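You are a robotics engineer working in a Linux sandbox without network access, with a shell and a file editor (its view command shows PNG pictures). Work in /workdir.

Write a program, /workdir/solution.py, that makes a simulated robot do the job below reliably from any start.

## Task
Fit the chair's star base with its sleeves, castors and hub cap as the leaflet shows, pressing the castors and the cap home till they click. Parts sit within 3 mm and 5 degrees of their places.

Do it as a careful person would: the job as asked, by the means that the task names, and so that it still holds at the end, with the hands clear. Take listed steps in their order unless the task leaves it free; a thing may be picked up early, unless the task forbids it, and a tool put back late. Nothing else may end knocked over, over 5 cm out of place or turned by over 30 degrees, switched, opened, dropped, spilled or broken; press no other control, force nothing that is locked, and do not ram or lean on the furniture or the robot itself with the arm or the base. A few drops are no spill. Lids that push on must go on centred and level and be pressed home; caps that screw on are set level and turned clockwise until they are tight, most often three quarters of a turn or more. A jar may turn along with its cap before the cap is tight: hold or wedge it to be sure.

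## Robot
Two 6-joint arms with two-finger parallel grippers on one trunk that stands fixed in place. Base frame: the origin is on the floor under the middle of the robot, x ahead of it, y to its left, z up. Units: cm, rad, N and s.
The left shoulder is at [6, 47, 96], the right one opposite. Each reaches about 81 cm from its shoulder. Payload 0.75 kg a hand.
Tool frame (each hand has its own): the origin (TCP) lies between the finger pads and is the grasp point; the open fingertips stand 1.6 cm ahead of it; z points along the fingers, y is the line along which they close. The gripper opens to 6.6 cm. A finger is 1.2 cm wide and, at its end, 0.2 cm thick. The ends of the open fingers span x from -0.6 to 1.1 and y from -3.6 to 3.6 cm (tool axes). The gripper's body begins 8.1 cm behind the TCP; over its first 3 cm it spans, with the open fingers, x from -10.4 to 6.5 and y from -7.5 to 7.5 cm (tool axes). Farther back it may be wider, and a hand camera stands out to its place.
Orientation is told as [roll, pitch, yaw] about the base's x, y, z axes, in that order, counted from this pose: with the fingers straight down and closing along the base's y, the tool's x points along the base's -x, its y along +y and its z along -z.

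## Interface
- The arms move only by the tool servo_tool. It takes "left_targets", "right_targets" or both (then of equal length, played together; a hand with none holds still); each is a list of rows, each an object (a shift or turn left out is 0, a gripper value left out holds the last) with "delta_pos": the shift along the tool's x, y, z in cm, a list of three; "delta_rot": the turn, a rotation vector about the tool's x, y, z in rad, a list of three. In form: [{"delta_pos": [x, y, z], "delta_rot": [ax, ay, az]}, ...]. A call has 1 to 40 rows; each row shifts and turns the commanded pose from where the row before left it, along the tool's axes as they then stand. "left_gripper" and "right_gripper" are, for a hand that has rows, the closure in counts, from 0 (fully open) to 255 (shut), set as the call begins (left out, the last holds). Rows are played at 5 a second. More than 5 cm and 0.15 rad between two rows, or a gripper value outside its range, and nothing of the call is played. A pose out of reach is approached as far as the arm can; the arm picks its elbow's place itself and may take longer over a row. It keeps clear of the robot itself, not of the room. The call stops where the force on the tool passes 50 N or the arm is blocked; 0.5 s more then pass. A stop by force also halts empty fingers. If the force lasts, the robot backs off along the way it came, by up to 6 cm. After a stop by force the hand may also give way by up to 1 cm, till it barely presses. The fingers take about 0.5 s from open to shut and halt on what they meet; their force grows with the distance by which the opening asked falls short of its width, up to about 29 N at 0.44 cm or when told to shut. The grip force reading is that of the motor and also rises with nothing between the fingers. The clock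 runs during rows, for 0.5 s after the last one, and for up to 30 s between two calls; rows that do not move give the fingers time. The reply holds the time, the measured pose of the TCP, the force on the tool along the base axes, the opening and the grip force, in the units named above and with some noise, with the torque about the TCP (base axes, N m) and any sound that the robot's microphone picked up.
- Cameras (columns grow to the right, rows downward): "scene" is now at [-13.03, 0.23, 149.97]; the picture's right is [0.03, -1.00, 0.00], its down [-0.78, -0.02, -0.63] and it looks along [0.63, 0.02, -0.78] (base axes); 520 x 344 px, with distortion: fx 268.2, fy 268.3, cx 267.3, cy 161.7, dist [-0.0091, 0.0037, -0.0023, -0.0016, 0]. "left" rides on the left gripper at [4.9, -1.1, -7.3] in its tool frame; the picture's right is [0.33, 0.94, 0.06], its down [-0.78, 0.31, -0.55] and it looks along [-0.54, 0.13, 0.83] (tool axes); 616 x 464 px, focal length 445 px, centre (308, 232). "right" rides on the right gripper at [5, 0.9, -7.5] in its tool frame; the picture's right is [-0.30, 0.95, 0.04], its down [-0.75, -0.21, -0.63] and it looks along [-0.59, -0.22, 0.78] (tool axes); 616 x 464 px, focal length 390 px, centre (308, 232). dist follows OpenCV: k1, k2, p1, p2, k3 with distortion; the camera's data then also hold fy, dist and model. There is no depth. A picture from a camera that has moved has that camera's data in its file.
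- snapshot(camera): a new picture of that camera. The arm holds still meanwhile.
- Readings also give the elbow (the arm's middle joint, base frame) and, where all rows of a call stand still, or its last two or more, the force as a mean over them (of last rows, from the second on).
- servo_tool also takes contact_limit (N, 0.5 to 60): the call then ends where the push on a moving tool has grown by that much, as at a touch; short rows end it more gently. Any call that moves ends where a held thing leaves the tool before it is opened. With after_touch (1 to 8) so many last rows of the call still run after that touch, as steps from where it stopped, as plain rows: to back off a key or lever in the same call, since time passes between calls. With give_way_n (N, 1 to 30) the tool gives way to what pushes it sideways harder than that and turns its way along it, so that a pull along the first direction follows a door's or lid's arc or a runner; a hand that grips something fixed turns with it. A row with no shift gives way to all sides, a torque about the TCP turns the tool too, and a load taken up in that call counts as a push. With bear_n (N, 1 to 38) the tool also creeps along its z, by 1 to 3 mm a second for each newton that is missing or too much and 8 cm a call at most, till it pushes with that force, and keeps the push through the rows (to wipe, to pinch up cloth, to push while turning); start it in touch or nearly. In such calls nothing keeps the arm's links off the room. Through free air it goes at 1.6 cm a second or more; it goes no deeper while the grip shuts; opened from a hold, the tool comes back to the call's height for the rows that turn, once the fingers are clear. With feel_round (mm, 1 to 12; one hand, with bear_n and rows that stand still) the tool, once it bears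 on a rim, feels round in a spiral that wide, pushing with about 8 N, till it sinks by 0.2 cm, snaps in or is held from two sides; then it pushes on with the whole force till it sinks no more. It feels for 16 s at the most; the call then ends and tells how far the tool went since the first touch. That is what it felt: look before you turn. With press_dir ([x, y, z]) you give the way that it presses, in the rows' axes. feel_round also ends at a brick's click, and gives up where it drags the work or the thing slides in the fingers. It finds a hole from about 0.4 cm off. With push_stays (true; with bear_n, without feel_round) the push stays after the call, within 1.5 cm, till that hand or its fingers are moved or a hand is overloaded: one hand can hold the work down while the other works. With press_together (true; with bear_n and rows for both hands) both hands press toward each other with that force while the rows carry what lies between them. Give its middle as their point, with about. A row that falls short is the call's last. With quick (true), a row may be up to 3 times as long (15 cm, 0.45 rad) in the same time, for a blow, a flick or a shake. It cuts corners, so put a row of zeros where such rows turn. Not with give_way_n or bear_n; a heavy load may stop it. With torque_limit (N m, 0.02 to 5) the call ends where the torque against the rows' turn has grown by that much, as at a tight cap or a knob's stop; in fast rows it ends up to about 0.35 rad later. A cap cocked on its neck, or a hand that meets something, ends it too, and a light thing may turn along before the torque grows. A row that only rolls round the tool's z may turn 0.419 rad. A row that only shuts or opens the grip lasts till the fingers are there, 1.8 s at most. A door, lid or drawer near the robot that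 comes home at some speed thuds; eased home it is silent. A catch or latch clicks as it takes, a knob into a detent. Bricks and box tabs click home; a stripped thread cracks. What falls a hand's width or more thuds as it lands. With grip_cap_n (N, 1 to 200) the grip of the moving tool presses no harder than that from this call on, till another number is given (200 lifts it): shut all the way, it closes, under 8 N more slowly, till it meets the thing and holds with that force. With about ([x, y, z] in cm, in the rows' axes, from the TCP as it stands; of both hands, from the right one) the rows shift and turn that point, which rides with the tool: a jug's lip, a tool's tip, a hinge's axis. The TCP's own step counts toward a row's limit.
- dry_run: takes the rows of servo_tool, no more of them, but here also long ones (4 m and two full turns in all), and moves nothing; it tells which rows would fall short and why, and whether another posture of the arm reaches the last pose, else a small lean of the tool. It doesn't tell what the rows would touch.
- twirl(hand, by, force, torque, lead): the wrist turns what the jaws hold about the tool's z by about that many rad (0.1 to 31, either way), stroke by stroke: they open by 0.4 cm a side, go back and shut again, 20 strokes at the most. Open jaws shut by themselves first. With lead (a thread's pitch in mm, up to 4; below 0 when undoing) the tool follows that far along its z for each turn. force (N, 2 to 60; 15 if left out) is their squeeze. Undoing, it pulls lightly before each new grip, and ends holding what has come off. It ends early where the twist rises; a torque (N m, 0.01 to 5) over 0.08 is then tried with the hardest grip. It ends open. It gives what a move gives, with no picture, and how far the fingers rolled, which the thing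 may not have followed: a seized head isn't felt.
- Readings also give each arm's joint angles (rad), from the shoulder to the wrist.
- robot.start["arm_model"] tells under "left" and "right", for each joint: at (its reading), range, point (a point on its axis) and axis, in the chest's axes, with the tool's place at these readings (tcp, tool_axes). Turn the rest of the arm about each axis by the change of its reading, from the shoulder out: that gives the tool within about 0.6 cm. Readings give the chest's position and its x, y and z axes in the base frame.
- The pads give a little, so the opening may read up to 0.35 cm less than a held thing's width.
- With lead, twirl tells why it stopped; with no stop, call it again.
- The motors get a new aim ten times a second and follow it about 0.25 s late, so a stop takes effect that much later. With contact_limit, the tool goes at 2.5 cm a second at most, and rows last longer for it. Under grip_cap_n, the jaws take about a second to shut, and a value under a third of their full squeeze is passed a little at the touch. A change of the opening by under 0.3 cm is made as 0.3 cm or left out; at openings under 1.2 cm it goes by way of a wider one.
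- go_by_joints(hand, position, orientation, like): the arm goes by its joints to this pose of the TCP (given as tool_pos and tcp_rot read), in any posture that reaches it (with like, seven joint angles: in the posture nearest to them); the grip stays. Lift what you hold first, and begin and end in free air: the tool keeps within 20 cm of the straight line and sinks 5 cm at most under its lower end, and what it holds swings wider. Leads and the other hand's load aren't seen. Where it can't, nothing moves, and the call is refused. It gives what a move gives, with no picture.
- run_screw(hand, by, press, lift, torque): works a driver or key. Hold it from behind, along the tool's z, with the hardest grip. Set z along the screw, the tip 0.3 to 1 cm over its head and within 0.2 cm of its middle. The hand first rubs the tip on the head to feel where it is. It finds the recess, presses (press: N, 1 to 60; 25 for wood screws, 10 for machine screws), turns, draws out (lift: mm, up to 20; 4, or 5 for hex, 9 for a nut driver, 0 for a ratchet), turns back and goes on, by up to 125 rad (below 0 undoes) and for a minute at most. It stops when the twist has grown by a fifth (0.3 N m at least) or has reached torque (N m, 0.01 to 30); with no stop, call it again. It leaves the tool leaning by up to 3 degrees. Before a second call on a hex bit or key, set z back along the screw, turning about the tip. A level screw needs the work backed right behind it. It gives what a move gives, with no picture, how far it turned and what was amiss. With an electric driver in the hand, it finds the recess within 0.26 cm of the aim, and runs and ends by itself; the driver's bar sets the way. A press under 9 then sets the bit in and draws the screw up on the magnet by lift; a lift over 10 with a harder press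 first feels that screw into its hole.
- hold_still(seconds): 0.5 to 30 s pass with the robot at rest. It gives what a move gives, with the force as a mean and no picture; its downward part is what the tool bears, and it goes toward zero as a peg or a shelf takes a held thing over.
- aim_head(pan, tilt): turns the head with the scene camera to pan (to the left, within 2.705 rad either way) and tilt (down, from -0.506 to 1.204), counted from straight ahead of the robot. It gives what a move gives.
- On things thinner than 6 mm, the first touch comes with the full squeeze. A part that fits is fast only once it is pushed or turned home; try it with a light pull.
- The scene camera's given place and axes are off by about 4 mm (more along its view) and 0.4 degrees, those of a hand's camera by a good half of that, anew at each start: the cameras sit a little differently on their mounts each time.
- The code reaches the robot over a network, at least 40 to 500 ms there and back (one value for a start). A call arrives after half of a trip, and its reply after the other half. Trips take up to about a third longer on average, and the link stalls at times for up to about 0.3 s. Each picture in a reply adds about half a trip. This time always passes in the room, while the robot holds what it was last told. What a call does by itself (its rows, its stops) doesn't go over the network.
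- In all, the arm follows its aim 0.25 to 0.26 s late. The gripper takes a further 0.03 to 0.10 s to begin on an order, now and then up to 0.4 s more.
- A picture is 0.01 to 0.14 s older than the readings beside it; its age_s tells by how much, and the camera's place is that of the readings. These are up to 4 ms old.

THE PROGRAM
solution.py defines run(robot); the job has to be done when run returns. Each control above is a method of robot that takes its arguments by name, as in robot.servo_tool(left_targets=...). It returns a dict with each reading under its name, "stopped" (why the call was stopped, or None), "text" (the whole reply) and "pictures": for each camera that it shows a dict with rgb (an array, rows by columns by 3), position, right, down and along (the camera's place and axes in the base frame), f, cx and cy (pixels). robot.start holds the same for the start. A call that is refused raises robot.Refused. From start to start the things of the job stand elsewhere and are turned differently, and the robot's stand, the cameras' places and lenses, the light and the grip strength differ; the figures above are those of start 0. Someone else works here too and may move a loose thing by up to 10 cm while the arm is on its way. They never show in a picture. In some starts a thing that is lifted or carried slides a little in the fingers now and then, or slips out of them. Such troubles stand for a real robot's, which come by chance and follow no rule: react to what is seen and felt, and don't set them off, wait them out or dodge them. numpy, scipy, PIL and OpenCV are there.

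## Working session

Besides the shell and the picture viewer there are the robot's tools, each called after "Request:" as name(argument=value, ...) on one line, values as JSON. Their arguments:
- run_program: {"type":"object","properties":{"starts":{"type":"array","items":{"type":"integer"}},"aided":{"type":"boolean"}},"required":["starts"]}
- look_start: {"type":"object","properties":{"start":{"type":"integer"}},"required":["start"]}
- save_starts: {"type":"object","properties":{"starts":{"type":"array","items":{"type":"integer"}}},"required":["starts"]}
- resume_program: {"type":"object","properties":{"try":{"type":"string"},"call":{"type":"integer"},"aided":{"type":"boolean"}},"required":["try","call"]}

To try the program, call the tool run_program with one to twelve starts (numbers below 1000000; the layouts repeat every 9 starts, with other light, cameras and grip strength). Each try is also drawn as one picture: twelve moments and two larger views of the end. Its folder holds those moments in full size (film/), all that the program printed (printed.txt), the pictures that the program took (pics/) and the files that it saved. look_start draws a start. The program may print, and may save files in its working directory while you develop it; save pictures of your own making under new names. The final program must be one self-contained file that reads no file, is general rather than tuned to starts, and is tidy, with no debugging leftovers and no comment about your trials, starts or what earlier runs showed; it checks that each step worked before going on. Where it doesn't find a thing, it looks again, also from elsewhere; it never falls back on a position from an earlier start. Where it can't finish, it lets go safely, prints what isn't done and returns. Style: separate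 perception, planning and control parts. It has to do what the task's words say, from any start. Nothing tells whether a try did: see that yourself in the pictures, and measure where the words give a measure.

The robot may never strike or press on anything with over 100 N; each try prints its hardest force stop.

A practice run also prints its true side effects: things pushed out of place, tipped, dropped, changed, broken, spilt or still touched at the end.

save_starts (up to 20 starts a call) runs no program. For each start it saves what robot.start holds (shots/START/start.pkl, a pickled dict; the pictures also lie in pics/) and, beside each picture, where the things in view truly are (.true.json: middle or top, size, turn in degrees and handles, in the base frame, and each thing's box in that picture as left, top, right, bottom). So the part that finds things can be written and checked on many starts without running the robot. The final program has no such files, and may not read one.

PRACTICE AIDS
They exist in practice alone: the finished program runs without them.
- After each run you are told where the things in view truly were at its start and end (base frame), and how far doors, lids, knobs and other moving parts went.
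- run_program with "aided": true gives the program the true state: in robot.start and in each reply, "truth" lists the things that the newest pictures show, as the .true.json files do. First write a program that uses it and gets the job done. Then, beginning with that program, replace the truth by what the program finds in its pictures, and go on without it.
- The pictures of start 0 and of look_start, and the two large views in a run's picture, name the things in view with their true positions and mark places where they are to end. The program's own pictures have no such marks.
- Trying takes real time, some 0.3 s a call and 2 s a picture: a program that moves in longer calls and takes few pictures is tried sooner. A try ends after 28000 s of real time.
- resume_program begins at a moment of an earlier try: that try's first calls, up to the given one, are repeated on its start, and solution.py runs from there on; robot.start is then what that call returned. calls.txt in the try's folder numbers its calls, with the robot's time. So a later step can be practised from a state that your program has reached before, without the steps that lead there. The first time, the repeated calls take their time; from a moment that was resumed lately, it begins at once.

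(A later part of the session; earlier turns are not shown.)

```bash
cd /workdir; ls; ls src dev runs; wc -l src/*; head -60 runs/009_start1/printed.txt
```

```text
__pycache__
dev
pics
runs
shots
solution.py
src
start0
tmp
dev:
base0.py
debug.py
e1.py
e2.py
e3.py
e4.py
fw.py
kin0.py
mont.py
t1.py
t2.py
t3.py
t4.py
t5.py
t6.py
t7.py
t8.py
t8b.py
t8c.py
vis0.py
x0.py
x1.py
xb.sh

runs:
002_start1
005_start1
006_start1
007_start1
008_start1
008_start12
008_start4
009_start1

src:
10_geometry.py
20_shapes.py
30_vision.py
35_belief.py
60_control.py
parts0.py
  153 src/10_geometry.py
   86 src/20_shapes.py
  176 src/30_vision.py
  169 src/35_belief.py
  128 src/60_control.py
   12 src/parts0.py
  724 total
[3 4s] fingers 0.7993311036789298 [-0.2  -0.04 -0.2   0.    0.   -0.  ]
[6 9s] fingers 0.9107142857142857 [-0.12  0.12 -0.18  0.   -0.    0.  ]
[7 9s] see base scene True 0.96 247 [ 1.32 -0.31  1.88] [0.05 0.17 0.46]
[9 14s] see base left True 0.95 344 [1.35 1.5  0.06] [ 2.7  -1.94 -1.61]
[11 16s] see base left True 0.93 435 [-0.    0.09  0.  ] [-0.05  0.07 -0.1 ]
[13 20s] see base left True 0.96 335 [0.06 0.1  0.21] [ 0.19  0.1  -0.14]
[15 23s] see base left True 0.94 385 [-0.02 -0.11 -0.01] [-0.1   0.09  0.11]
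[18 31s] see base right True 0.96 362 [-0.54  1.34 -1.15] [ 2.09  1.43 -0.22]
[20 34s] see base right True 0.9 402 [-0.04 -0.02 -0.05] [ 0.01  0.03 -0.02]
[22 37s] see base right True 0.94 316 [-0.06  0.02  0.03] [-0.01  0.06 -0.16]
[24 40s] see base right True 0.93 449 [ 0.2  -0.   -0.11] [ 0.03 -0.13  0.06]
[25 45s] size 1.0315270387740076 1.0250000000000001 table 73.31690688006049 73.5 hub [55.7  0.8] [55.6   0.74]
[34 60s]  settle at [ 35.43 -36.12  85.7 ] err [-0.02  0.08  0.1 ] [-0.08 -0.55 -0.3 ] F [ 4.24  1.33 -1.17] gap 6.61 
[35 61s]  settle at [ 35.32 -36.2   85.51] err [-0.13 -0.   -0.09] [0.18 0.51 0.24] F [-3.49 -0.94  0.08] gap 6.61 
[36 63s]  settle at [ 35.53 -36.27  85.61] err [ 0.08 -0.07  0.01] [-0.06  0.   -0.05] F [ 0.39 -0.05 -2.42] gap 6.61 
[37 64s]  settle at [ 35.58 -36.18  85.93] err [0.13 0.02 0.33] [ 0.17 -0.56 -0.28] F [ 3.93  1.14 -1.23] gap 6.61 
[39 67s] down at [ 35.35 -36.18  80.46] err [-0.1   0.02 -0.14] [-0.25  0.24 -0.01] F [ 1.25 -0.03  2.08] gap 6.61 
[40 69s]  settle at [ 35.55 -36.07  80.77] err [0.1  0.13 0.17] [ 0.16 -0.51  0.1 ] F [ 3.99  1.86 -2.21] gap 6.61 
[41 70s]  settle at [ 35.26 -36.24  80.48] err [-0.19 -0.04 -0.12] [ 0.16  0.52 -0.4 ] F [-1.18 -0.34  1.04] gap 6.61 
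[42 72s]  settle at [ 35.57 -36.17  80.61] err [0.12 0.03 0.01] [-0.07 -0.11 -0.01] F [-1.03 -0.43 -1.84] gap 6.61 
[43 73s]  settle at [ 35.56 -36.19  80.79] err [0.11 0.01 0.19] [ 0.11 -0.28 -0.  ] F [ 4.04  1.29 -2.39] gap 6.61 
[45 76s] shut at [ 35.53 -36.2   80.8 ] err [0.08 0.   0.2 ] [ 0.05 -0.51  0.22] F [ 2.9   0.92 -0.46] gap 4.6 
[62 109s] back at [ 35.58 -36.25  80.77] err [ 0.13 -0.05  0.17] [0.01 0.   0.23] F [1.18 0.47 6.8 ] gap 4.6 
[74 133s]  settle at [30.83 37.1  83.44] err [0.13 0.   0.14] [ 0.07 -0.33  0.15] F [ 4.28 -1.34 -2.51] gap 6.61 
[75 134s]  settle at [30.56 37.15 83.13] err [-0.14  0.05 -0.17] [ 0.18  0.26 -0.2 ] F [ 0.66 -0.24  2.21] gap 6.61 
[76 136s]  settle at [30.71 36.97 83.45] err [ 0.01 -0.13  0.15] [-0.39 -0.24 -0.19] F [ 0.32 -0.11 -3.76] gap 6.61 
[77 137s]  settle at [30.71 37.1  83.23] err [ 0.01  0.   -0.07] [0.29 0.06 0.32] F [-3.03  1.76  0.73] gap 6.61 
[79 140s] down at [30.5  37.06 78.13] err [-0.2  -0.04 -0.17] [-0.1   0.67 -0.14] F [ 1.   -0.7   2.39] gap 6.61 
[80 142s]  settle at [30.77 37.13 78.48] err [0.07 0.03 0.18] [ 0.13 -0.28  0.48] F [ 3.17 -0.79 -3.34] gap 6.61 
[81 143s]  settle at [30.75 37.14 78.19] err [ 0.05  0.04 -0.11] [ 0.16 -0.21  0.07] F [ 0.04 -0.24  2.48] gap 6.61 
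[82 144s]  settle at [30.7  37.08 78.45] err [ 0.   -0.02  0.15] [ 0.02 -0.09 -0.03] F [ 1.43 -1.26 -3.75] gap 6.61 
[83 146s]  settle at [30.63 37.1  78.21] err [-0.07 -0.   -0.09] [ 0.06  0.2  -0.15] F [-0.96  0.21  2.13] gap 6.61 
[85 149s] shut at [30.65 37.09 78.13] err [-0.05 -0.01 -0.17] [-0.11  0.22 -0.27] F [-0.56 -0.47  3.75] gap 2.2 
[105 187s] back at [30.7  37.14 78.45] err [0.   0.04 0.15] [0.02 0.01 0.37] F [-1.48  1.08 16.85] gap 2.2 
[117 212s]  settle at [39.05 51.47 80.71] err [0.15 0.07 0.11] [ 0.13 -0.05  0.52] F [-0.48  0.35 -3.88] gap 6.57 
[118 213s]  settle at [38.94 51.34 80.62] err [ 0.04 -0.06  0.02] [-0.07 -0.32  0.04] F [ 4.3   0.91 -2.67] gap 6.57 
[119 215s]  settle at [38.8  51.32 80.66] err [-0.1  -0.08  0.06] [-0.05  0.1  -0.4 ] F [-2.51 -0.63 -0.56] gap 6.57 
[120 216s]  settle at [38.89 51.39 80.54] err [-0.01 -0.01 -0.06] [-0.07 -0.09  0.21] F [-3.83 -0.71  1.94] gap 6.57 
[122 219s] down at [38.68 51.34 75.4 ] err [-0.22 -0.06 -0.2 ] [-0.03  0.7   0.24] F [-1.47 -0.02  1.85] gap 6.57 
[123 220s]  settle at [39.03 51.37 75.61] err [ 0.13 -0.03  0.01] [ 0.07 -0.27  0.22] F [ 2.47  0.66 -2.64] gap 6.57 
[124 222s]  settle at [38.94 51.36 75.64] err [ 0.04 -0.04  0.04] [-0.04 -0.1   0.17] F [ 3.34  0.23 -4.17] gap 6.57 
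[125 223s]  settle at [38.9  51.44 75.63] err [-0.    0.04  0.03] [-0.04  0.04 -0.4 ] F [ 2.18  0.15 -1.42] gap 6.57 
[126 225s]  settle at [38.95 51.44 75.63] err [0.05 0.04 0.03] [-0.05 -0.13 -0.4 ] F [ 1.16 -0.11  0.5 ] gap 6.57 
[128 227s] shut at [38.96 51.43 75.61] err [0.06 0.03 0.01] [-0.17 -0.24 -0.29] F [ 1.   -0.29  0.59] gap 5.66 
[146 264s] back at [38.99 51.3  75.64] err [ 0.09 -0.1   0.04] [-0.22 -0.2  -0.12] F [-2.27 -0.57  5.48] gap 5.66 
```

```bash
cd /workdir; cat src/10_geometry.py src/20_shapes.py src/parts0.py
```

```text
"""Fit a chair's star base with its five sleeves, five castors and hub cap.

The parts go on in the leaflet's order.  Both hands turn the base on the table to bring
each leg within reach.  Lengths are in cm, angles in rad; a pose is a 4 x 4 matrix.
"""
from collections import namedtuple
from itertools import product

import cv2
import numpy as np
from scipy.ndimage import map_coordinates
from scipy.spatial import ConvexHull
from scipy.spatial.transform import Rotation

SIDES = ("left", "right")
OPEN_GAP = 6.6


class Trouble(Exception):
    """A step did not work."""


# ======================================================================================
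# Geometry
# ======================================================================================

DOWN = np.diag([-1.0, 1.0, -1.0, 1.0])  # the tool with its fingers straight down


def pose(position=(0, 0, 0), rotation=None):
    result = np.eye(4)
    result[:3, 3] = position
    if rotation is not None:
        result[:3, :3] = rotation
    return result


def shift(x=0.0, y=0.0, z=0.0):
    return pose((x, y, z))


def turn(x=0.0, y=0.0, z=0.0):
    """The pose that turns by a rotation vector."""
    return pose(rotation=cv2.Rodrigues(np.array([x, y, z], float))[0])


def nudge(step):
    """The pose of a shift and a rotation vector, given as six numbers."""
    return pose(step[:3], cv2.Rodrigues(np.array(step[3:], float))[0])


def inverse(frame):
    return pose(-frame[:3, 3] @ frame[:3, :3], frame[:3, :3].T)


def step_between(first, second):
    """The shift and rotation vector, in the axes of first, that lead to second."""
    change = inverse(first) @ second
    return np.r_[change[:3, 3], Rotation.from_matrix(change[:3, :3]).as_rotvec()]


def moved(frame, points):
    return np.asarray(points, float) @ frame[:3, :3].T + frame[:3, 3]


def unit(vectors):
    return vectors / np.maximum(np.linalg.norm(vectors, axis=-1, keepdims=True), 1e-9)


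def wrapped(angle):
    return (angle + np.pi) % (2 * np.pi) - np.pi


def heading(vector):
    return np.arctan2(vector[1], vector[0])


def lean(frame):
    """The angle between a pose's z and the vertical."""
    return np.arccos(np.clip(frame[2, 2], -1, 1))


def line(first, second, stride=3.0, swing=0.12):
    """Evenly spaced poses that lead from first (left out) to second."""
    step = step_between(first, second)
    count = int(np.ceil(max(np.linalg.norm(step[:3]) / stride, np.linalg.norm(step[3:]) / swing, 1)))
    return [first @ nudge(step * (i + 1) / count) for i in range(count)]


class Linkage:
    """Kinematics of one arm: waist, shoulder, elbow, forearm roll, wrist pitch, wrist roll."""

    JOINTS = [0, 1, 3, 4, 5, 6]
    NEUTRAL_AXES = np.eye(3)[[2, 1, 1, 2, 1, 2]]

    def __init__(self, model, chest):
        points, axes = np.array(model["point"]), np.array(model["axis"])
        back, neutral, self.signs = np.eye(4), [], np.ones(6)
        for i, j in enumerate(self.JOINTS):
            neutral.append(moved(back, points[j]))
            self.signs[i] = np.sign(back[:3, :3] @ axes[j] @ self.NEUTRAL_AXES[i])
            back = back @ pose(points[j]) @ turn(*(-model["at"][j] * axes[j])) @ pose(-points[j])
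        self.shoulder = np.round(chest, 1) + points[1]
        self.upper = (neutral[2] - neutral[1]) * [1, 0, 1]
        self.fore = np.linalg.norm(points[5] - points[3])
        self.hand = np.linalg.norm(model["tcp"] - points[5])
        self.limits = np.sort(np.array(model["range"])[self.JOINTS] * self.signs[:, None], axis=1)

    def frames(self, q):
        """The frames at the six joints and at the tool."""
        links = (self.shoulder, (0, 0, 0), self.upper, (0, 0, self.fore), (0, 0, 0), (0, 0, 0))
        chain, frame = [], np.eye(4)
        for link, axis, angle in zip(links, self.NEUTRAL_AXES, q):
            frame = frame @ pose(link, cv2.Rodrigues(axis * angle)[0])
            chain.append(frame)
        return chain + [frame @ shift(z=self.hand)]

    def forward(self, q):
        return self.frames(q)[-1]

    def jacobian(self, q):
        """Shift and turn of the tool, in base axes, for a turn of each joint."""
        *joints, tool = self.frames(q)
        axes = np.array([frame[:3, :3] @ axis for frame, axis in zip(joints, self.NEUTRAL_AXES)])
        levers = np.array([tool[:3, 3] - frame[:3, 3] for frame in joints])
        return np.hstack([np.cross(axes, levers), axes]).T

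    def wrist(self, tool):
        """From the shoulder to the wrist."""
        return tool[:3, 3] - self.hand * tool[:3, 2] - self.shoulder

    def solve(self, tool):
        """The joint angles, elbow up, that put the tool at a pose."""
        wrist, upper = self.wrist(tool), np.linalg.norm(self.upper)
        crank = np.arctan2(self.upper[0], self.upper[2])
        bend = np.arccos(np.clip((wrist @ wrist - upper**2 - self.fore**2) / (2 * upper * self.fore), -1, 1))
        rise = np.arctan2(self.fore * np.sin(bend), upper + self.fore * np.cos(bend))
        waist, elbow = heading(wrist), bend + crank
        shoulder = np.arctan2(np.hypot(*wrist[:2]), wrist[2]) - rise - crank
        rest = (turn(z=waist) @ turn(y=shoulder + elbow)).T @ tool
        return np.array([waist, shoulder, elbow, heading(rest[:, 2]), lean(rest),
                         np.arctan2(rest[2, 1], -rest[2, 0])])

    def overhang(self, q):
        """How far, in m, the wrist stands out from the shoulder; the arm sags with it."""
        return (self.upper[0] * np.cos(q[1]) + self.upper[2] * np.sin(q[1])
                + self.fore * np.sin(q[1] + q[2])) / 100

    def as_read(self, q):
        """Joint angles in the form that the robot uses."""
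        return np.insert(q * self.signs, 2, 0.0).tolist()


# ======================================================================================
# The shapes of the parts, at their nominal size
# ======================================================================================

# Mixes of red, green and blue in which a surface is brighter than what lies beside it.
PALE, DARK, GREY = range(3)
TONE_MIXES = np.array([[0.0, 0.0, 1.0], [-0.8, -0.2, 0.0], [-0.6, 0.0, 1.3]], np.float32)


class Piece:
    """A convex solid, or a flat face seen from one side.  Its outline is looked for if it has a tone."""

    def __init__(self, corners, tone=None, facing=None):
        self.corners, self.tone, self.facing = np.array(corners, float), tone, facing
        self.middle = (self.corners.min(0) + self.corners.max(0)) / 2
        self.radius = np.linalg.norm(self.corners - self.middle, axis=1).max()
        if facing is None:
            self.walls = np.unique(ConvexHull(self.corners).equations.round(5), axis=0)

    def placed(self, frame):
        facing = None if self.facing is None else frame[:3, :3] @ self.facing
        return Piece(moved(frame, self.corners), self.tone, facing)

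    def hides(self, eye, points, margin):
        """Which points lie in or behind this solid, grown by a margin, as seen from the eye."""
        rays = points - eye
        hidden = np.linalg.norm(np.cross(unit(rays), self.middle - eye), axis=1) < self.radius + margin
        if hidden.any():
            room = margin - self.walls[:, :3] @ eye - self.walls[:, 3]
            rate = rays[hidden] @ self.walls[:, :3].T + 1e-12
            enter = np.where(rate < 0, room / rate, 0).max(1)
            leave = np.where(rate > 0, room / rate, 1).min(1)
            hidden[hidden] = enter < np.minimum(leave, 1)
        return hidden


def circle(radius, height, count=48):
    angles = np.arange(count) * 2 * np.pi / count
    return np.c_[radius * np.cos(angles), radius * np.sin(angles), np.full(count, height)]


def lathed(profile, tone=None):
    """A solid about z through (radius, height) pairs."""
    return Piece(np.vstack([circle(*ring) for ring in profile]), tone)


def disc(radius, height, tone, side=1):
    return Piece(circle(radius, height), tone, np.array([0, 0, side], float))


def placed(shape, frame):
    return [piece.placed(frame) for piece in shape]


def solids(shape):
    return [piece for piece in shape if piece.facing is None]


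# The base has its origin on the table under the hub and its first leg along x.
LEG_STEP = 2 * np.pi / 5
LEG_LENGTH, LEG_TOP, SOCKET_TOP, HUB_TOP = 24.0, 2.83, 3.99, 5.1


def leg_half_width(radius):
    return 2.489 - 0.0462 * radius


def base_shape():
    edge = np.array([[r, side * leg_half_width(r), LEG_TOP] for r in np.linspace(3.2, 22.9, 11) for side in (1, -1)])
    socket = [lathed([(1.85, 0), (1.85, SOCKET_TOP)]), disc(1.85, SOCKET_TOP, PALE), disc(0.805, SOCKET_TOP, DARK)]
    leg = [Piece(edge, PALE, np.array([0, 0, 1.0])), Piece(np.vstack([edge, edge * [1, 1, 0]]))]
    leg += placed(socket, shift(LEG_LENGTH))
    hub = [lathed([(4.116, 0), (4.116, HUB_TOP)]), disc(4.116, HUB_TOP, PALE), disc(2.403, HUB_TOP, DARK)]
    return hub + [piece for i in range(5) for piece in placed(leg, turn(z=i * LEG_STEP))]


#PARTS


def fingers_shape(gap):
    """Both fingers, in the tool's frame."""
    finger = np.array([[0.03, -0.13, 1.32], [1.11, -0.12, 1.33], [-2.23, 0.49, -5.0], [2.25, 2.81, -5.0],
                       [0.95, 0.1, 1.34], [-2.0, 2.8, -5.0], [2.0, 0.5, -5.0]])
    return [Piece((finger + [0, gap / 2, 0]) * [1, side, 1], DARK) for side in (1, -1)]


Kind = namedtuple("Kind", "name shape middle radius")
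def sleeve_shape(rf=1.14,hf=0.85,rb=0.72,hb=2.15,ri=0.55,rt=1.11):
    return [lathed([(rf,0),(rf,hf-0.05),(rt,hf)],PALE),lathed([(rb,-hb),(rb,0.1)],PALE),disc(ri,hf,DARK)]
def castor_shape(ox=1.55,oz=3.6,r=2.27,yi=0.72,ci=0.25,ri=2.05,yo=2.1,co=0.3,ro=1.95,rh=1.55,rb=1.1,hb=2.6,rs=0.45,hs=2.2):
    wheel=[lathed([(ri,yi),(r,yi+ci),(r,yo-co),(ro,yo)],GREY),disc(rh,yo,DARK)]
    return [p for s in (1,-1) for p in placed(wheel,shift(ox,0,oz)@turn(s*np.pi/2))]+[lathed([(rb,0),(rb,hb)],DARK),lathed([(rs,-hs),(rs,0.1)],GREY)]
def cap_shape(r=2.83,h=0.6,r1=2.2,h1=0.88,h2=1.0,rp=2.33,hp=1.2):
    return [lathed([(r,0),(r,h),(r1,h1),(0.5,h2)],DARK),lathed([(rp,-hp),(rp,0.1)])]
BASE=Kind('base',base_shape(),np.zeros(3),25.9)
SLEEVE=Kind('sleeve',sleeve_shape(),np.array([0,0,0.4]),1.2)
CASTOR=Kind('castor',castor_shape(),np.array([1.55,0,3.6]),3.0)
CAP=Kind('cap',cap_shape(),np.array([0,0,0.3]),2.85)
```

```bash
cd /workdir; cat src/30_vision.py src/35_belief.py
```

```text
# ======================================================================================
# Perception: matching shapes to the edges in a picture
# ======================================================================================

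Outline = namedtuple("Outline", "points pixels normals tones")
Match = namedtuple("Match", "step information support count")


def camera_pose(picture):
    axes = np.array([picture["right"], picture["down"], picture["along"]]).T
    return pose(picture["position"], Rotation.from_matrix(axes).as_matrix())


class View:
    """A picture with its lens, and the arms' joint angles when it was taken."""

    def __init__(self, camera, picture, joints):
        self.camera, self.joints, self.told = camera, joints, camera_pose(picture)
        self.focal = np.array([picture["f"], picture.get("fy", picture["f"])])
        self.centre = np.array([picture["cx"], picture["cy"]]) - 0.5
        self.distortion = picture.get("dist")
        self.rgb = cv2.GaussianBlur(np.asarray(picture["rgb"], np.float32), (0, 0), 0.8)
        self.size = np.array(self.rgb.shape[1::-1])
        self.tones = self.rgb @ TONE_MIXES.T
        self.clear = np.zeros(self.rgb.shape[:2], np.uint8)
        self.clear[3:-3, 3:-3] = 1
        self._slopes = {}

    def project(self, points):
        """The pixels of points in the camera's frame."""
        flat = points[..., :2] / np.maximum(points[..., 2:], 0.2)
        if self.distortion is not None:
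            k1, k2, p1, p2, k3 = self.distortion
            square = np.minimum((flat**2).sum(-1, keepdims=True), 4.0)
            radial = 1 + square * (k1 + square * (k2 + square * k3))
            flat = flat * (radial + 2 * (flat @ [p2, p1])[..., None]) + square * [p2, p1]
        return flat * self.focal + self.centre

    def cells(self, pixels):
        cell = np.clip(np.rint(pixels), 0, self.size - 1).astype(int)
        return cell[..., 1], cell[..., 0]

    def shows(self, pixels):
        return self.clear[self.cells(pixels)] > 0

    def blank_out(self, shape, frame):
        """Ignore the part of the picture that a shape covers."""
        for piece in shape:
            hull = cv2.convexHull(np.rint(self.project(moved(frame, piece.corners))).astype(np.int32))
            cv2.fillConvexPoly(self.clear, hull, 0)
            cv2.polylines(self.clear, [hull], True, 0, 12)
        self._slopes = {}

    def slopes(self, blur):
        """The gradient of each tone, with faint and strong edges made more alike."""
        if blur not in self._slopes:
            down, right = np.gradient(cv2.GaussianBlur(self.tones, (0, 0), blur), axis=(0, 1))
            gain = self.clear[..., None] / (np.hypot(down, right) + 7.0 / blur)
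            self._slopes[blur] = np.stack([right * gain, down * gain], axis=-1)
        return self._slopes[blur]

    def edges_near(self, outline, reach):
        """Along each normal: how far off the best edge lies, and its strength."""
        offsets = np.arange(-reach - 1, reach + 1.01, 0.5)
        sideways = outline.normals[:, ::-1] * [1, -1]
        spots = (outline.pixels[:, None, None] + offsets[:, None, None] * outline.normals[:, None, None]
                 + np.array([[-1.2], [0.0], [1.2]]) * sideways[:, None, None])
        layers = np.broadcast_to(outline.tones[:, None, None], spots.shape[:-1])
        profile = map_coordinates(self.tones, [spots[..., 1], spots[..., 0], layers], order=1, mode="nearest").mean(-1)
        fall = profile[:, :-2] - profile[:, 2:]
        before, here, after, offsets = fall[:, :-2], fall[:, 1:-1], fall[:, 2:], offsets[2:-2]
        peaks = np.where((here >= before) & (here >= after), np.maximum(here, 0), 0)
        best = np.arange(len(peaks)), (np.sqrt(peaks) * np.exp(-0.5 * (offsets / reach)**2)).argmax(1)
        bend = np.minimum(before[best] - 2 * here[best] + after[best], -1e-6)
        return offsets[best[1]] + np.clip(0.25 * (before[best] - after[best]) / bend, -0.25, 0.25), peaks[best]


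def piece_outline(view, piece, frame, spacing):
    """Points round a piece's silhouette (in its own frame) and their outward normals in the picture."""
    corners = piece.corners[moved(frame, piece.corners)[:, 2] > 1.0]
    if len(corners) < 3:
        return np.zeros((0, 3)), np.zeros((0, 2))
    seen = moved(frame, corners)
    pixels = view.project(seen)
    start = cv2.convexHull(pixels.astype(np.float32), returnPoints=False)[:, 0]
    end = np.roll(start, -1)
    sides = pixels[end] - pixels[start]
    marks = np.r_[0, np.cumsum(np.linalg.norm(sides, axis=1))]
    count = int(np.clip(marks[-1] / spacing, 10, 600))
    along = np.interp((np.arange(count) + 0.5) * marks[-1] / count, marks, np.arange(len(marks)))
    side = np.minimum(along.astype(int), len(start) - 1)
    near, far = (1 + side - along) / seen[start[side], 2], (along - side) / seen[end[side], 2]
    share = (far / (near + far))[:, None]
    normals = unit(sides[side][:, ::-1] * [1, -1])
    normals *= np.sign(((pixels[start[side]] - pixels[start].mean(0)) * normals).sum(1))[:, None]
    return corners[start[side]] * (1 - share) + corners[end[side]] * share, normals


def outline_of(view, shape, frame, screens=(), spacing=5.0):
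    """The edges that a shape at a pose (camera frame) would show.  Screens are (shape, pose) that may hide it."""
    eye = inverse(frame)[:3, 3]
    pieces = [piece for piece in shape if piece.tone is not None
              and (piece.facing is None or piece.facing @ unit(eye - piece.middle) > 0.12)]
    traced = [piece_outline(view, piece, frame, spacing) for piece in pieces]
    points = np.vstack([np.zeros((0, 3))] + [trace[0] for trace in traced])
    normals = np.vstack([np.zeros((0, 2))] + [trace[1] for trace in traced])
    tones = np.array([piece.tone for piece, trace in zip(pieces, traced) for _ in trace[0]], int)
    pixels = view.project(moved(frame, points))
    keep = view.shows(pixels)
    for piece in solids(shape):
        keep[keep] = ~piece.hides(eye, points[keep], -0.02)
    for other, other_frame in screens:
        back = inverse(other_frame)
        theirs = moved(back @ frame, points)
        for piece in solids(other):
            keep[keep] = ~piece.hides(back[:3, 3], theirs[keep], 0.08)
    return Outline(points[keep], pixels[keep], normals[keep], tones[keep])


def likeness(view, outline, frame, steps, blur):
    """How well an outline meets the picture's edges after each of many small steps of its pose."""
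    turns = Rotation.from_rotvec(steps[:, 3:]).as_matrix()
    points = outline.points @ turns.transpose(0, 2, 1) + steps[:, None, :3]
    rows, columns = view.cells(view.project(moved(frame, points)))
    return -(view.slopes(blur)[rows, columns, outline.tones] * outline.normals).sum(-1).mean(-1)


def thinned(outline, count):
    return Outline(*(field[::len(outline.points) // count + 1] for field in outline))


def rough_step(view, outline, frame, doubt):
    """Search the poses that the doubt (a covariance) allows, from coarse to fine."""
    chance = np.random.default_rng(0)
    outline, spread = thinned(outline, 160), np.linalg.cholesky(doubt)
    coarsest = float(np.clip(np.rint(np.ptp(outline.pixels, axis=0).max() / 50), 1, 4))
    best = np.zeros((1, 6))
    for width, count, blur in ((1.3, 4000, coarsest), (0.4, 1500, coarsest), (0.2, 1000, min(coarsest, 2.0)),
                               (0.08, 800, min(coarsest, 2.0))):
        draws = best[chance.integers(len(best), size=count)] + width * chance.normal(size=(count, 6)) @ spread.T
        draws = np.vstack([best, draws])
        oddness = (np.linalg.solve(spread, draws.T)**2).sum(0)
        best = draws[np.argsort(0.002 * oddness - likeness(view, outline, frame, draws, blur))[:12]]
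    return best[0]


def match(view, shape, frame, doubt, screens=()):
    """Fit a shape to the picture's edges, starting from a pose (camera frame) with a covariance."""
    nothing = Match(np.zeros(6), np.zeros((6, 6)), 0.0, 0)
    outline = outline_of(view, shape, frame, screens)
    if len(outline.points) < 12:
        return nothing
    step = rough_step(view, outline, frame, doubt)
    prior = np.linalg.inv(doubt)
    spacing = float(np.clip(len(outline.points) / 60, 2.5, 6))
    for reach in (6.0, 4.0, 3.0, 2.0, 2.0):
        here = frame @ nudge(step)
        outline = outline_of(view, shape, here, screens, spacing)
        if len(outline.points) < 12:
            return nothing
        offsets, strength = view.edges_near(outline, reach)
        rates = np.array([((view.project(moved(frame @ nudge(step + probe), outline.points)) - outline.pixels)
                           * outline.normals).sum(1) / 1e-4 for probe in 1e-4 * np.eye(6)]).T
        change = np.zeros(6)
        for _ in range(5):
            misses = offsets - rates @ change
            weights = np.clip(strength - 1.0, 0, 3) / 3 / (1 + (misses * 4 / reach)**2) * (2 / reach)**2
            swelling = rates.T @ weights  # blur may move all edges outward alike
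            information = rates.T @ (rates * weights[:, None]) - np.outer(swelling, swelling) / (weights.sum() + 25)
            pull = rates.T @ (weights * offsets) - swelling * (weights @ offsets) / (weights.sum() + 25)
            change = np.linalg.solve(information + prior, pull - prior @ step)
        step = step + change
    met = (np.abs(offsets - rates @ change) < 1.3) & (strength > 1.5)
    return Match(step, information, met.mean(), len(met))


# ======================================================================================
# Perception: what is known of the robot's errors and the things' poses
# ======================================================================================

class Belief:
    """A Kalman filter over named groups of numbers."""

    def __init__(self):
        self.mean, self.cov, self.slots = np.zeros(0), np.zeros((0, 0)), {}

    def __getitem__(self, name):
        return self.mean[self.slots[name]]

    def reset(self, name, spread, mean=0.0):
        """Start a group afresh, unrelated to the others."""
        if name not in self.slots:
            self.slots[name] = np.arange(len(spread)) + len(self.mean)
            self.mean, self.cov = np.pad(self.mean, (0, len(spread))), np.pad(self.cov, (0, len(spread)))
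        self.fade(name, 0.0, spread)
        self.mean[self.slots[name]] = mean

    def widen(self, name, spread):
        self.cov[self.slots[name], self.slots[name]] += np.square(spread)

    def fade(self, name, kept, spread):
        """Let a group drift back toward zero mean and its full spread."""
        slot = self.slots[name]
        self.mean[slot] *= kept
        self.cov[slot] *= kept
        self.cov[:, slot] *= kept
        self.widen(name, np.sqrt(1 - kept**2) * np.asarray(spread))

    def linearise(self, function, names):
        """A pose that depends on some groups, and its rates of change with all numbers."""
        value, rates = function(), np.zeros((6, len(self.mean)))
        for index in np.concatenate([self.slots[name] for name in names]):
            self.mean[index] += 1e-5
            rates[:, index] = step_between(value, function()) / 1e-5
            self.mean[index] -= 1e-5
        return value, rates

    def absorb(self, rates, doubt, found):
        """Take in a match that was made under the given doubt."""
        gain = self.cov @ rates.T @ np.linalg.inv(doubt)
        self.mean += gain @ found.step
        self.cov -= gain @ (doubt - np.linalg.inv(np.linalg.inv(doubt) + found.information)) @ gain.T
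        self.cov = (self.cov + self.cov.T) / 2


class Thing:
    """The base or a part.  Its carrier is None (the table), a hand's side or the base."""

    def __init__(self, kind):
        self.kind, self.shape = kind, kind.shape
        self.carrier, self.anchor = None, np.eye(4)


class World:
    """The true poses of the tools, cameras and things, as far as the pictures have shown them."""

    OFFSETS = [0.02, 0.02, 0.025, 0.045, 0.045, 0.06, 0.015]  # each joint's zero, and the shoulder's sag
    WOBBLE = [0.0008, 0.001, 0.0012, 0.0015, 0.0015, 0.002]   # play that changes with the posture
    MOUNT = [0.2, 0.2, 0.3, 0.003, 0.003, 0.003]
    SAG = 0.01

    def __init__(self, start, linkages):
        self.linkages, self.things, self.belief = linkages, [], Belief()
        self.mounts = {side: inverse(read_pose(start, side)) @ camera_pose(start["pictures"][side]) for side in SIDES}
        self.gaps = dict.fromkeys(SIDES, OPEN_GAP)
        self.belief.reset("size", [0.035], 1.0)
        self.belief.reset("table", [1.5], linkages["left"].shoulder[2] - 22.0)
        self.belief.reset("scene", [0.4, 0.4, 0.8, 0.007, 0.007, 0.007])
        for side in SIDES:
            self.belief.reset(("offsets", side), self.OFFSETS)
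            self.belief.reset(("wobble", side), self.WOBBLE)
            self.belief.reset(("mount", side), self.MOUNT)

    @property
    def size(self):
        """The parts' size against their nominal one."""
        return self.belief["size"][0]

    @property
    def table(self):
        return self.belief["table"][0]

    def joint_errors(self, side, q):
        """True joint angles less the ones that are read."""
        offsets = self.belief["offsets", side]
        errors = offsets[:6] + self.belief["wobble", side]
        errors[1] += (self.SAG + offsets[6]) * self.linkages[side].overhang(q)
        return errors

    def tool(self, side, q):
        return self.linkages[side].forward(q + self.joint_errors(side, q))

    def note_motion(self, side, change):
        self.belief.fade(("wobble", side), 0.98 * np.exp(-np.abs(change).max() / 0.4), self.WOBBLE)
        self.belief.widen(("offsets", side), np.full(7, 0.0006 * np.sqrt(np.abs(change).max())))

    def mount(self, side):
        return self.mounts[side] @ nudge(self.belief["mount", side])

    def camera(self, view):
        if view.camera == "scene":
            return view.told @ nudge(self.belief["scene"])
        return self.tool(view.camera, view.joints[view.camera]) @ self.mount(view.camera)

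    def carrier_pose(self, carrier, joints=None):
        if carrier is None:
            return shift(z=self.table)
        return self.tool(carrier, joints[carrier]) if carrier in SIDES else self.where(carrier)

    def local(self, thing):
        """A thing's pose on its carrier."""
        step = self.belief[thing]
        return pose(thing.anchor[:3, 3] + step[:3], (turn(*step[3:]) @ thing.anchor)[:3, :3]) \
            @ pose(-self.size * thing.kind.middle)

    def where(self, thing, joints=None):
        return self.carrier_pose(thing.carrier, joints) @ self.local(thing)

    def put(self, thing, carrier, local, spread):
        """Set a thing's pose on a carrier; the spread is about its middle, in the carrier's axes."""
        thing.carrier, thing.anchor = carrier, local @ pose(self.size * thing.kind.middle)
        self.belief.reset(thing, spread)
        if thing not in self.things:
            self.things.append(thing)

    def lay(self, thing, frame, spread):
        self.put(thing, None, shift(z=-self.table) @ frame, spread)

    def nominal(self, frame):
        """A pose in the camera's frame, scaled so that a part of nominal size looks the same."""
        return pose(frame[:3, 3] / self.size, frame[:3, :3])

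    def seen_at(self, thing, view):
        return self.nominal(inverse(self.camera(view)) @ self.where(thing, view.joints))

    def screens(self, view, thing=None):
        """What may hide a thing in a view."""
        screens = [(other.shape, self.seen_at(other, view)) for other in self.things if other is not thing]
        if thing is not None and thing.carrier in SIDES and thing.carrier != view.camera:
            tool = inverse(self.camera(view)) @ self.carrier_pose(thing.carrier, view.joints)
            screens.append((fingers_shape(self.gaps[thing.carrier] / self.size + 0.3), self.nominal(tool)))
        return screens

    def see_fingers(self, view):
        """Correct a hand camera's place on its hand by the fingers' outline."""
        frame, rates = self.belief.linearise(lambda: inverse(self.mount(view.camera)), [("mount", view.camera)])
        doubt = rates @ self.belief.cov @ rates.T + np.diag([0.03, 0.03, 0.05, 1e-3, 1e-3, 1e-3])**2
        found = match(view, fingers_shape(self.gaps[view.camera]), frame, doubt)
        if found.support > 0.5:
            self.belief.absorb(rates, doubt, found)
        return found

    def see(self, thing, view, enough=0.6):
        """Look for a thing where it is believed to be; if it is there, correct the belief."""
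        names = ["size", "table", "scene", thing] + [thing.carrier] * isinstance(thing.carrier, Thing)
        names += product(("offsets", "wobble", "mount"), {view.camera, thing.carrier} & set(SIDES))
        frame, rates = self.belief.linearise(lambda: self.seen_at(thing, view), names)
        doubt = rates @ self.belief.cov @ rates.T + np.diag([0.012] * 3 + [0.01 / thing.kind.radius] * 3)**2
        found = match(view, thing.shape, frame, doubt, self.screens(view, thing))
        if found.support < enough or found.count < 25:
            return False
        self.belief.absorb(rates, doubt, found)
        return True
```

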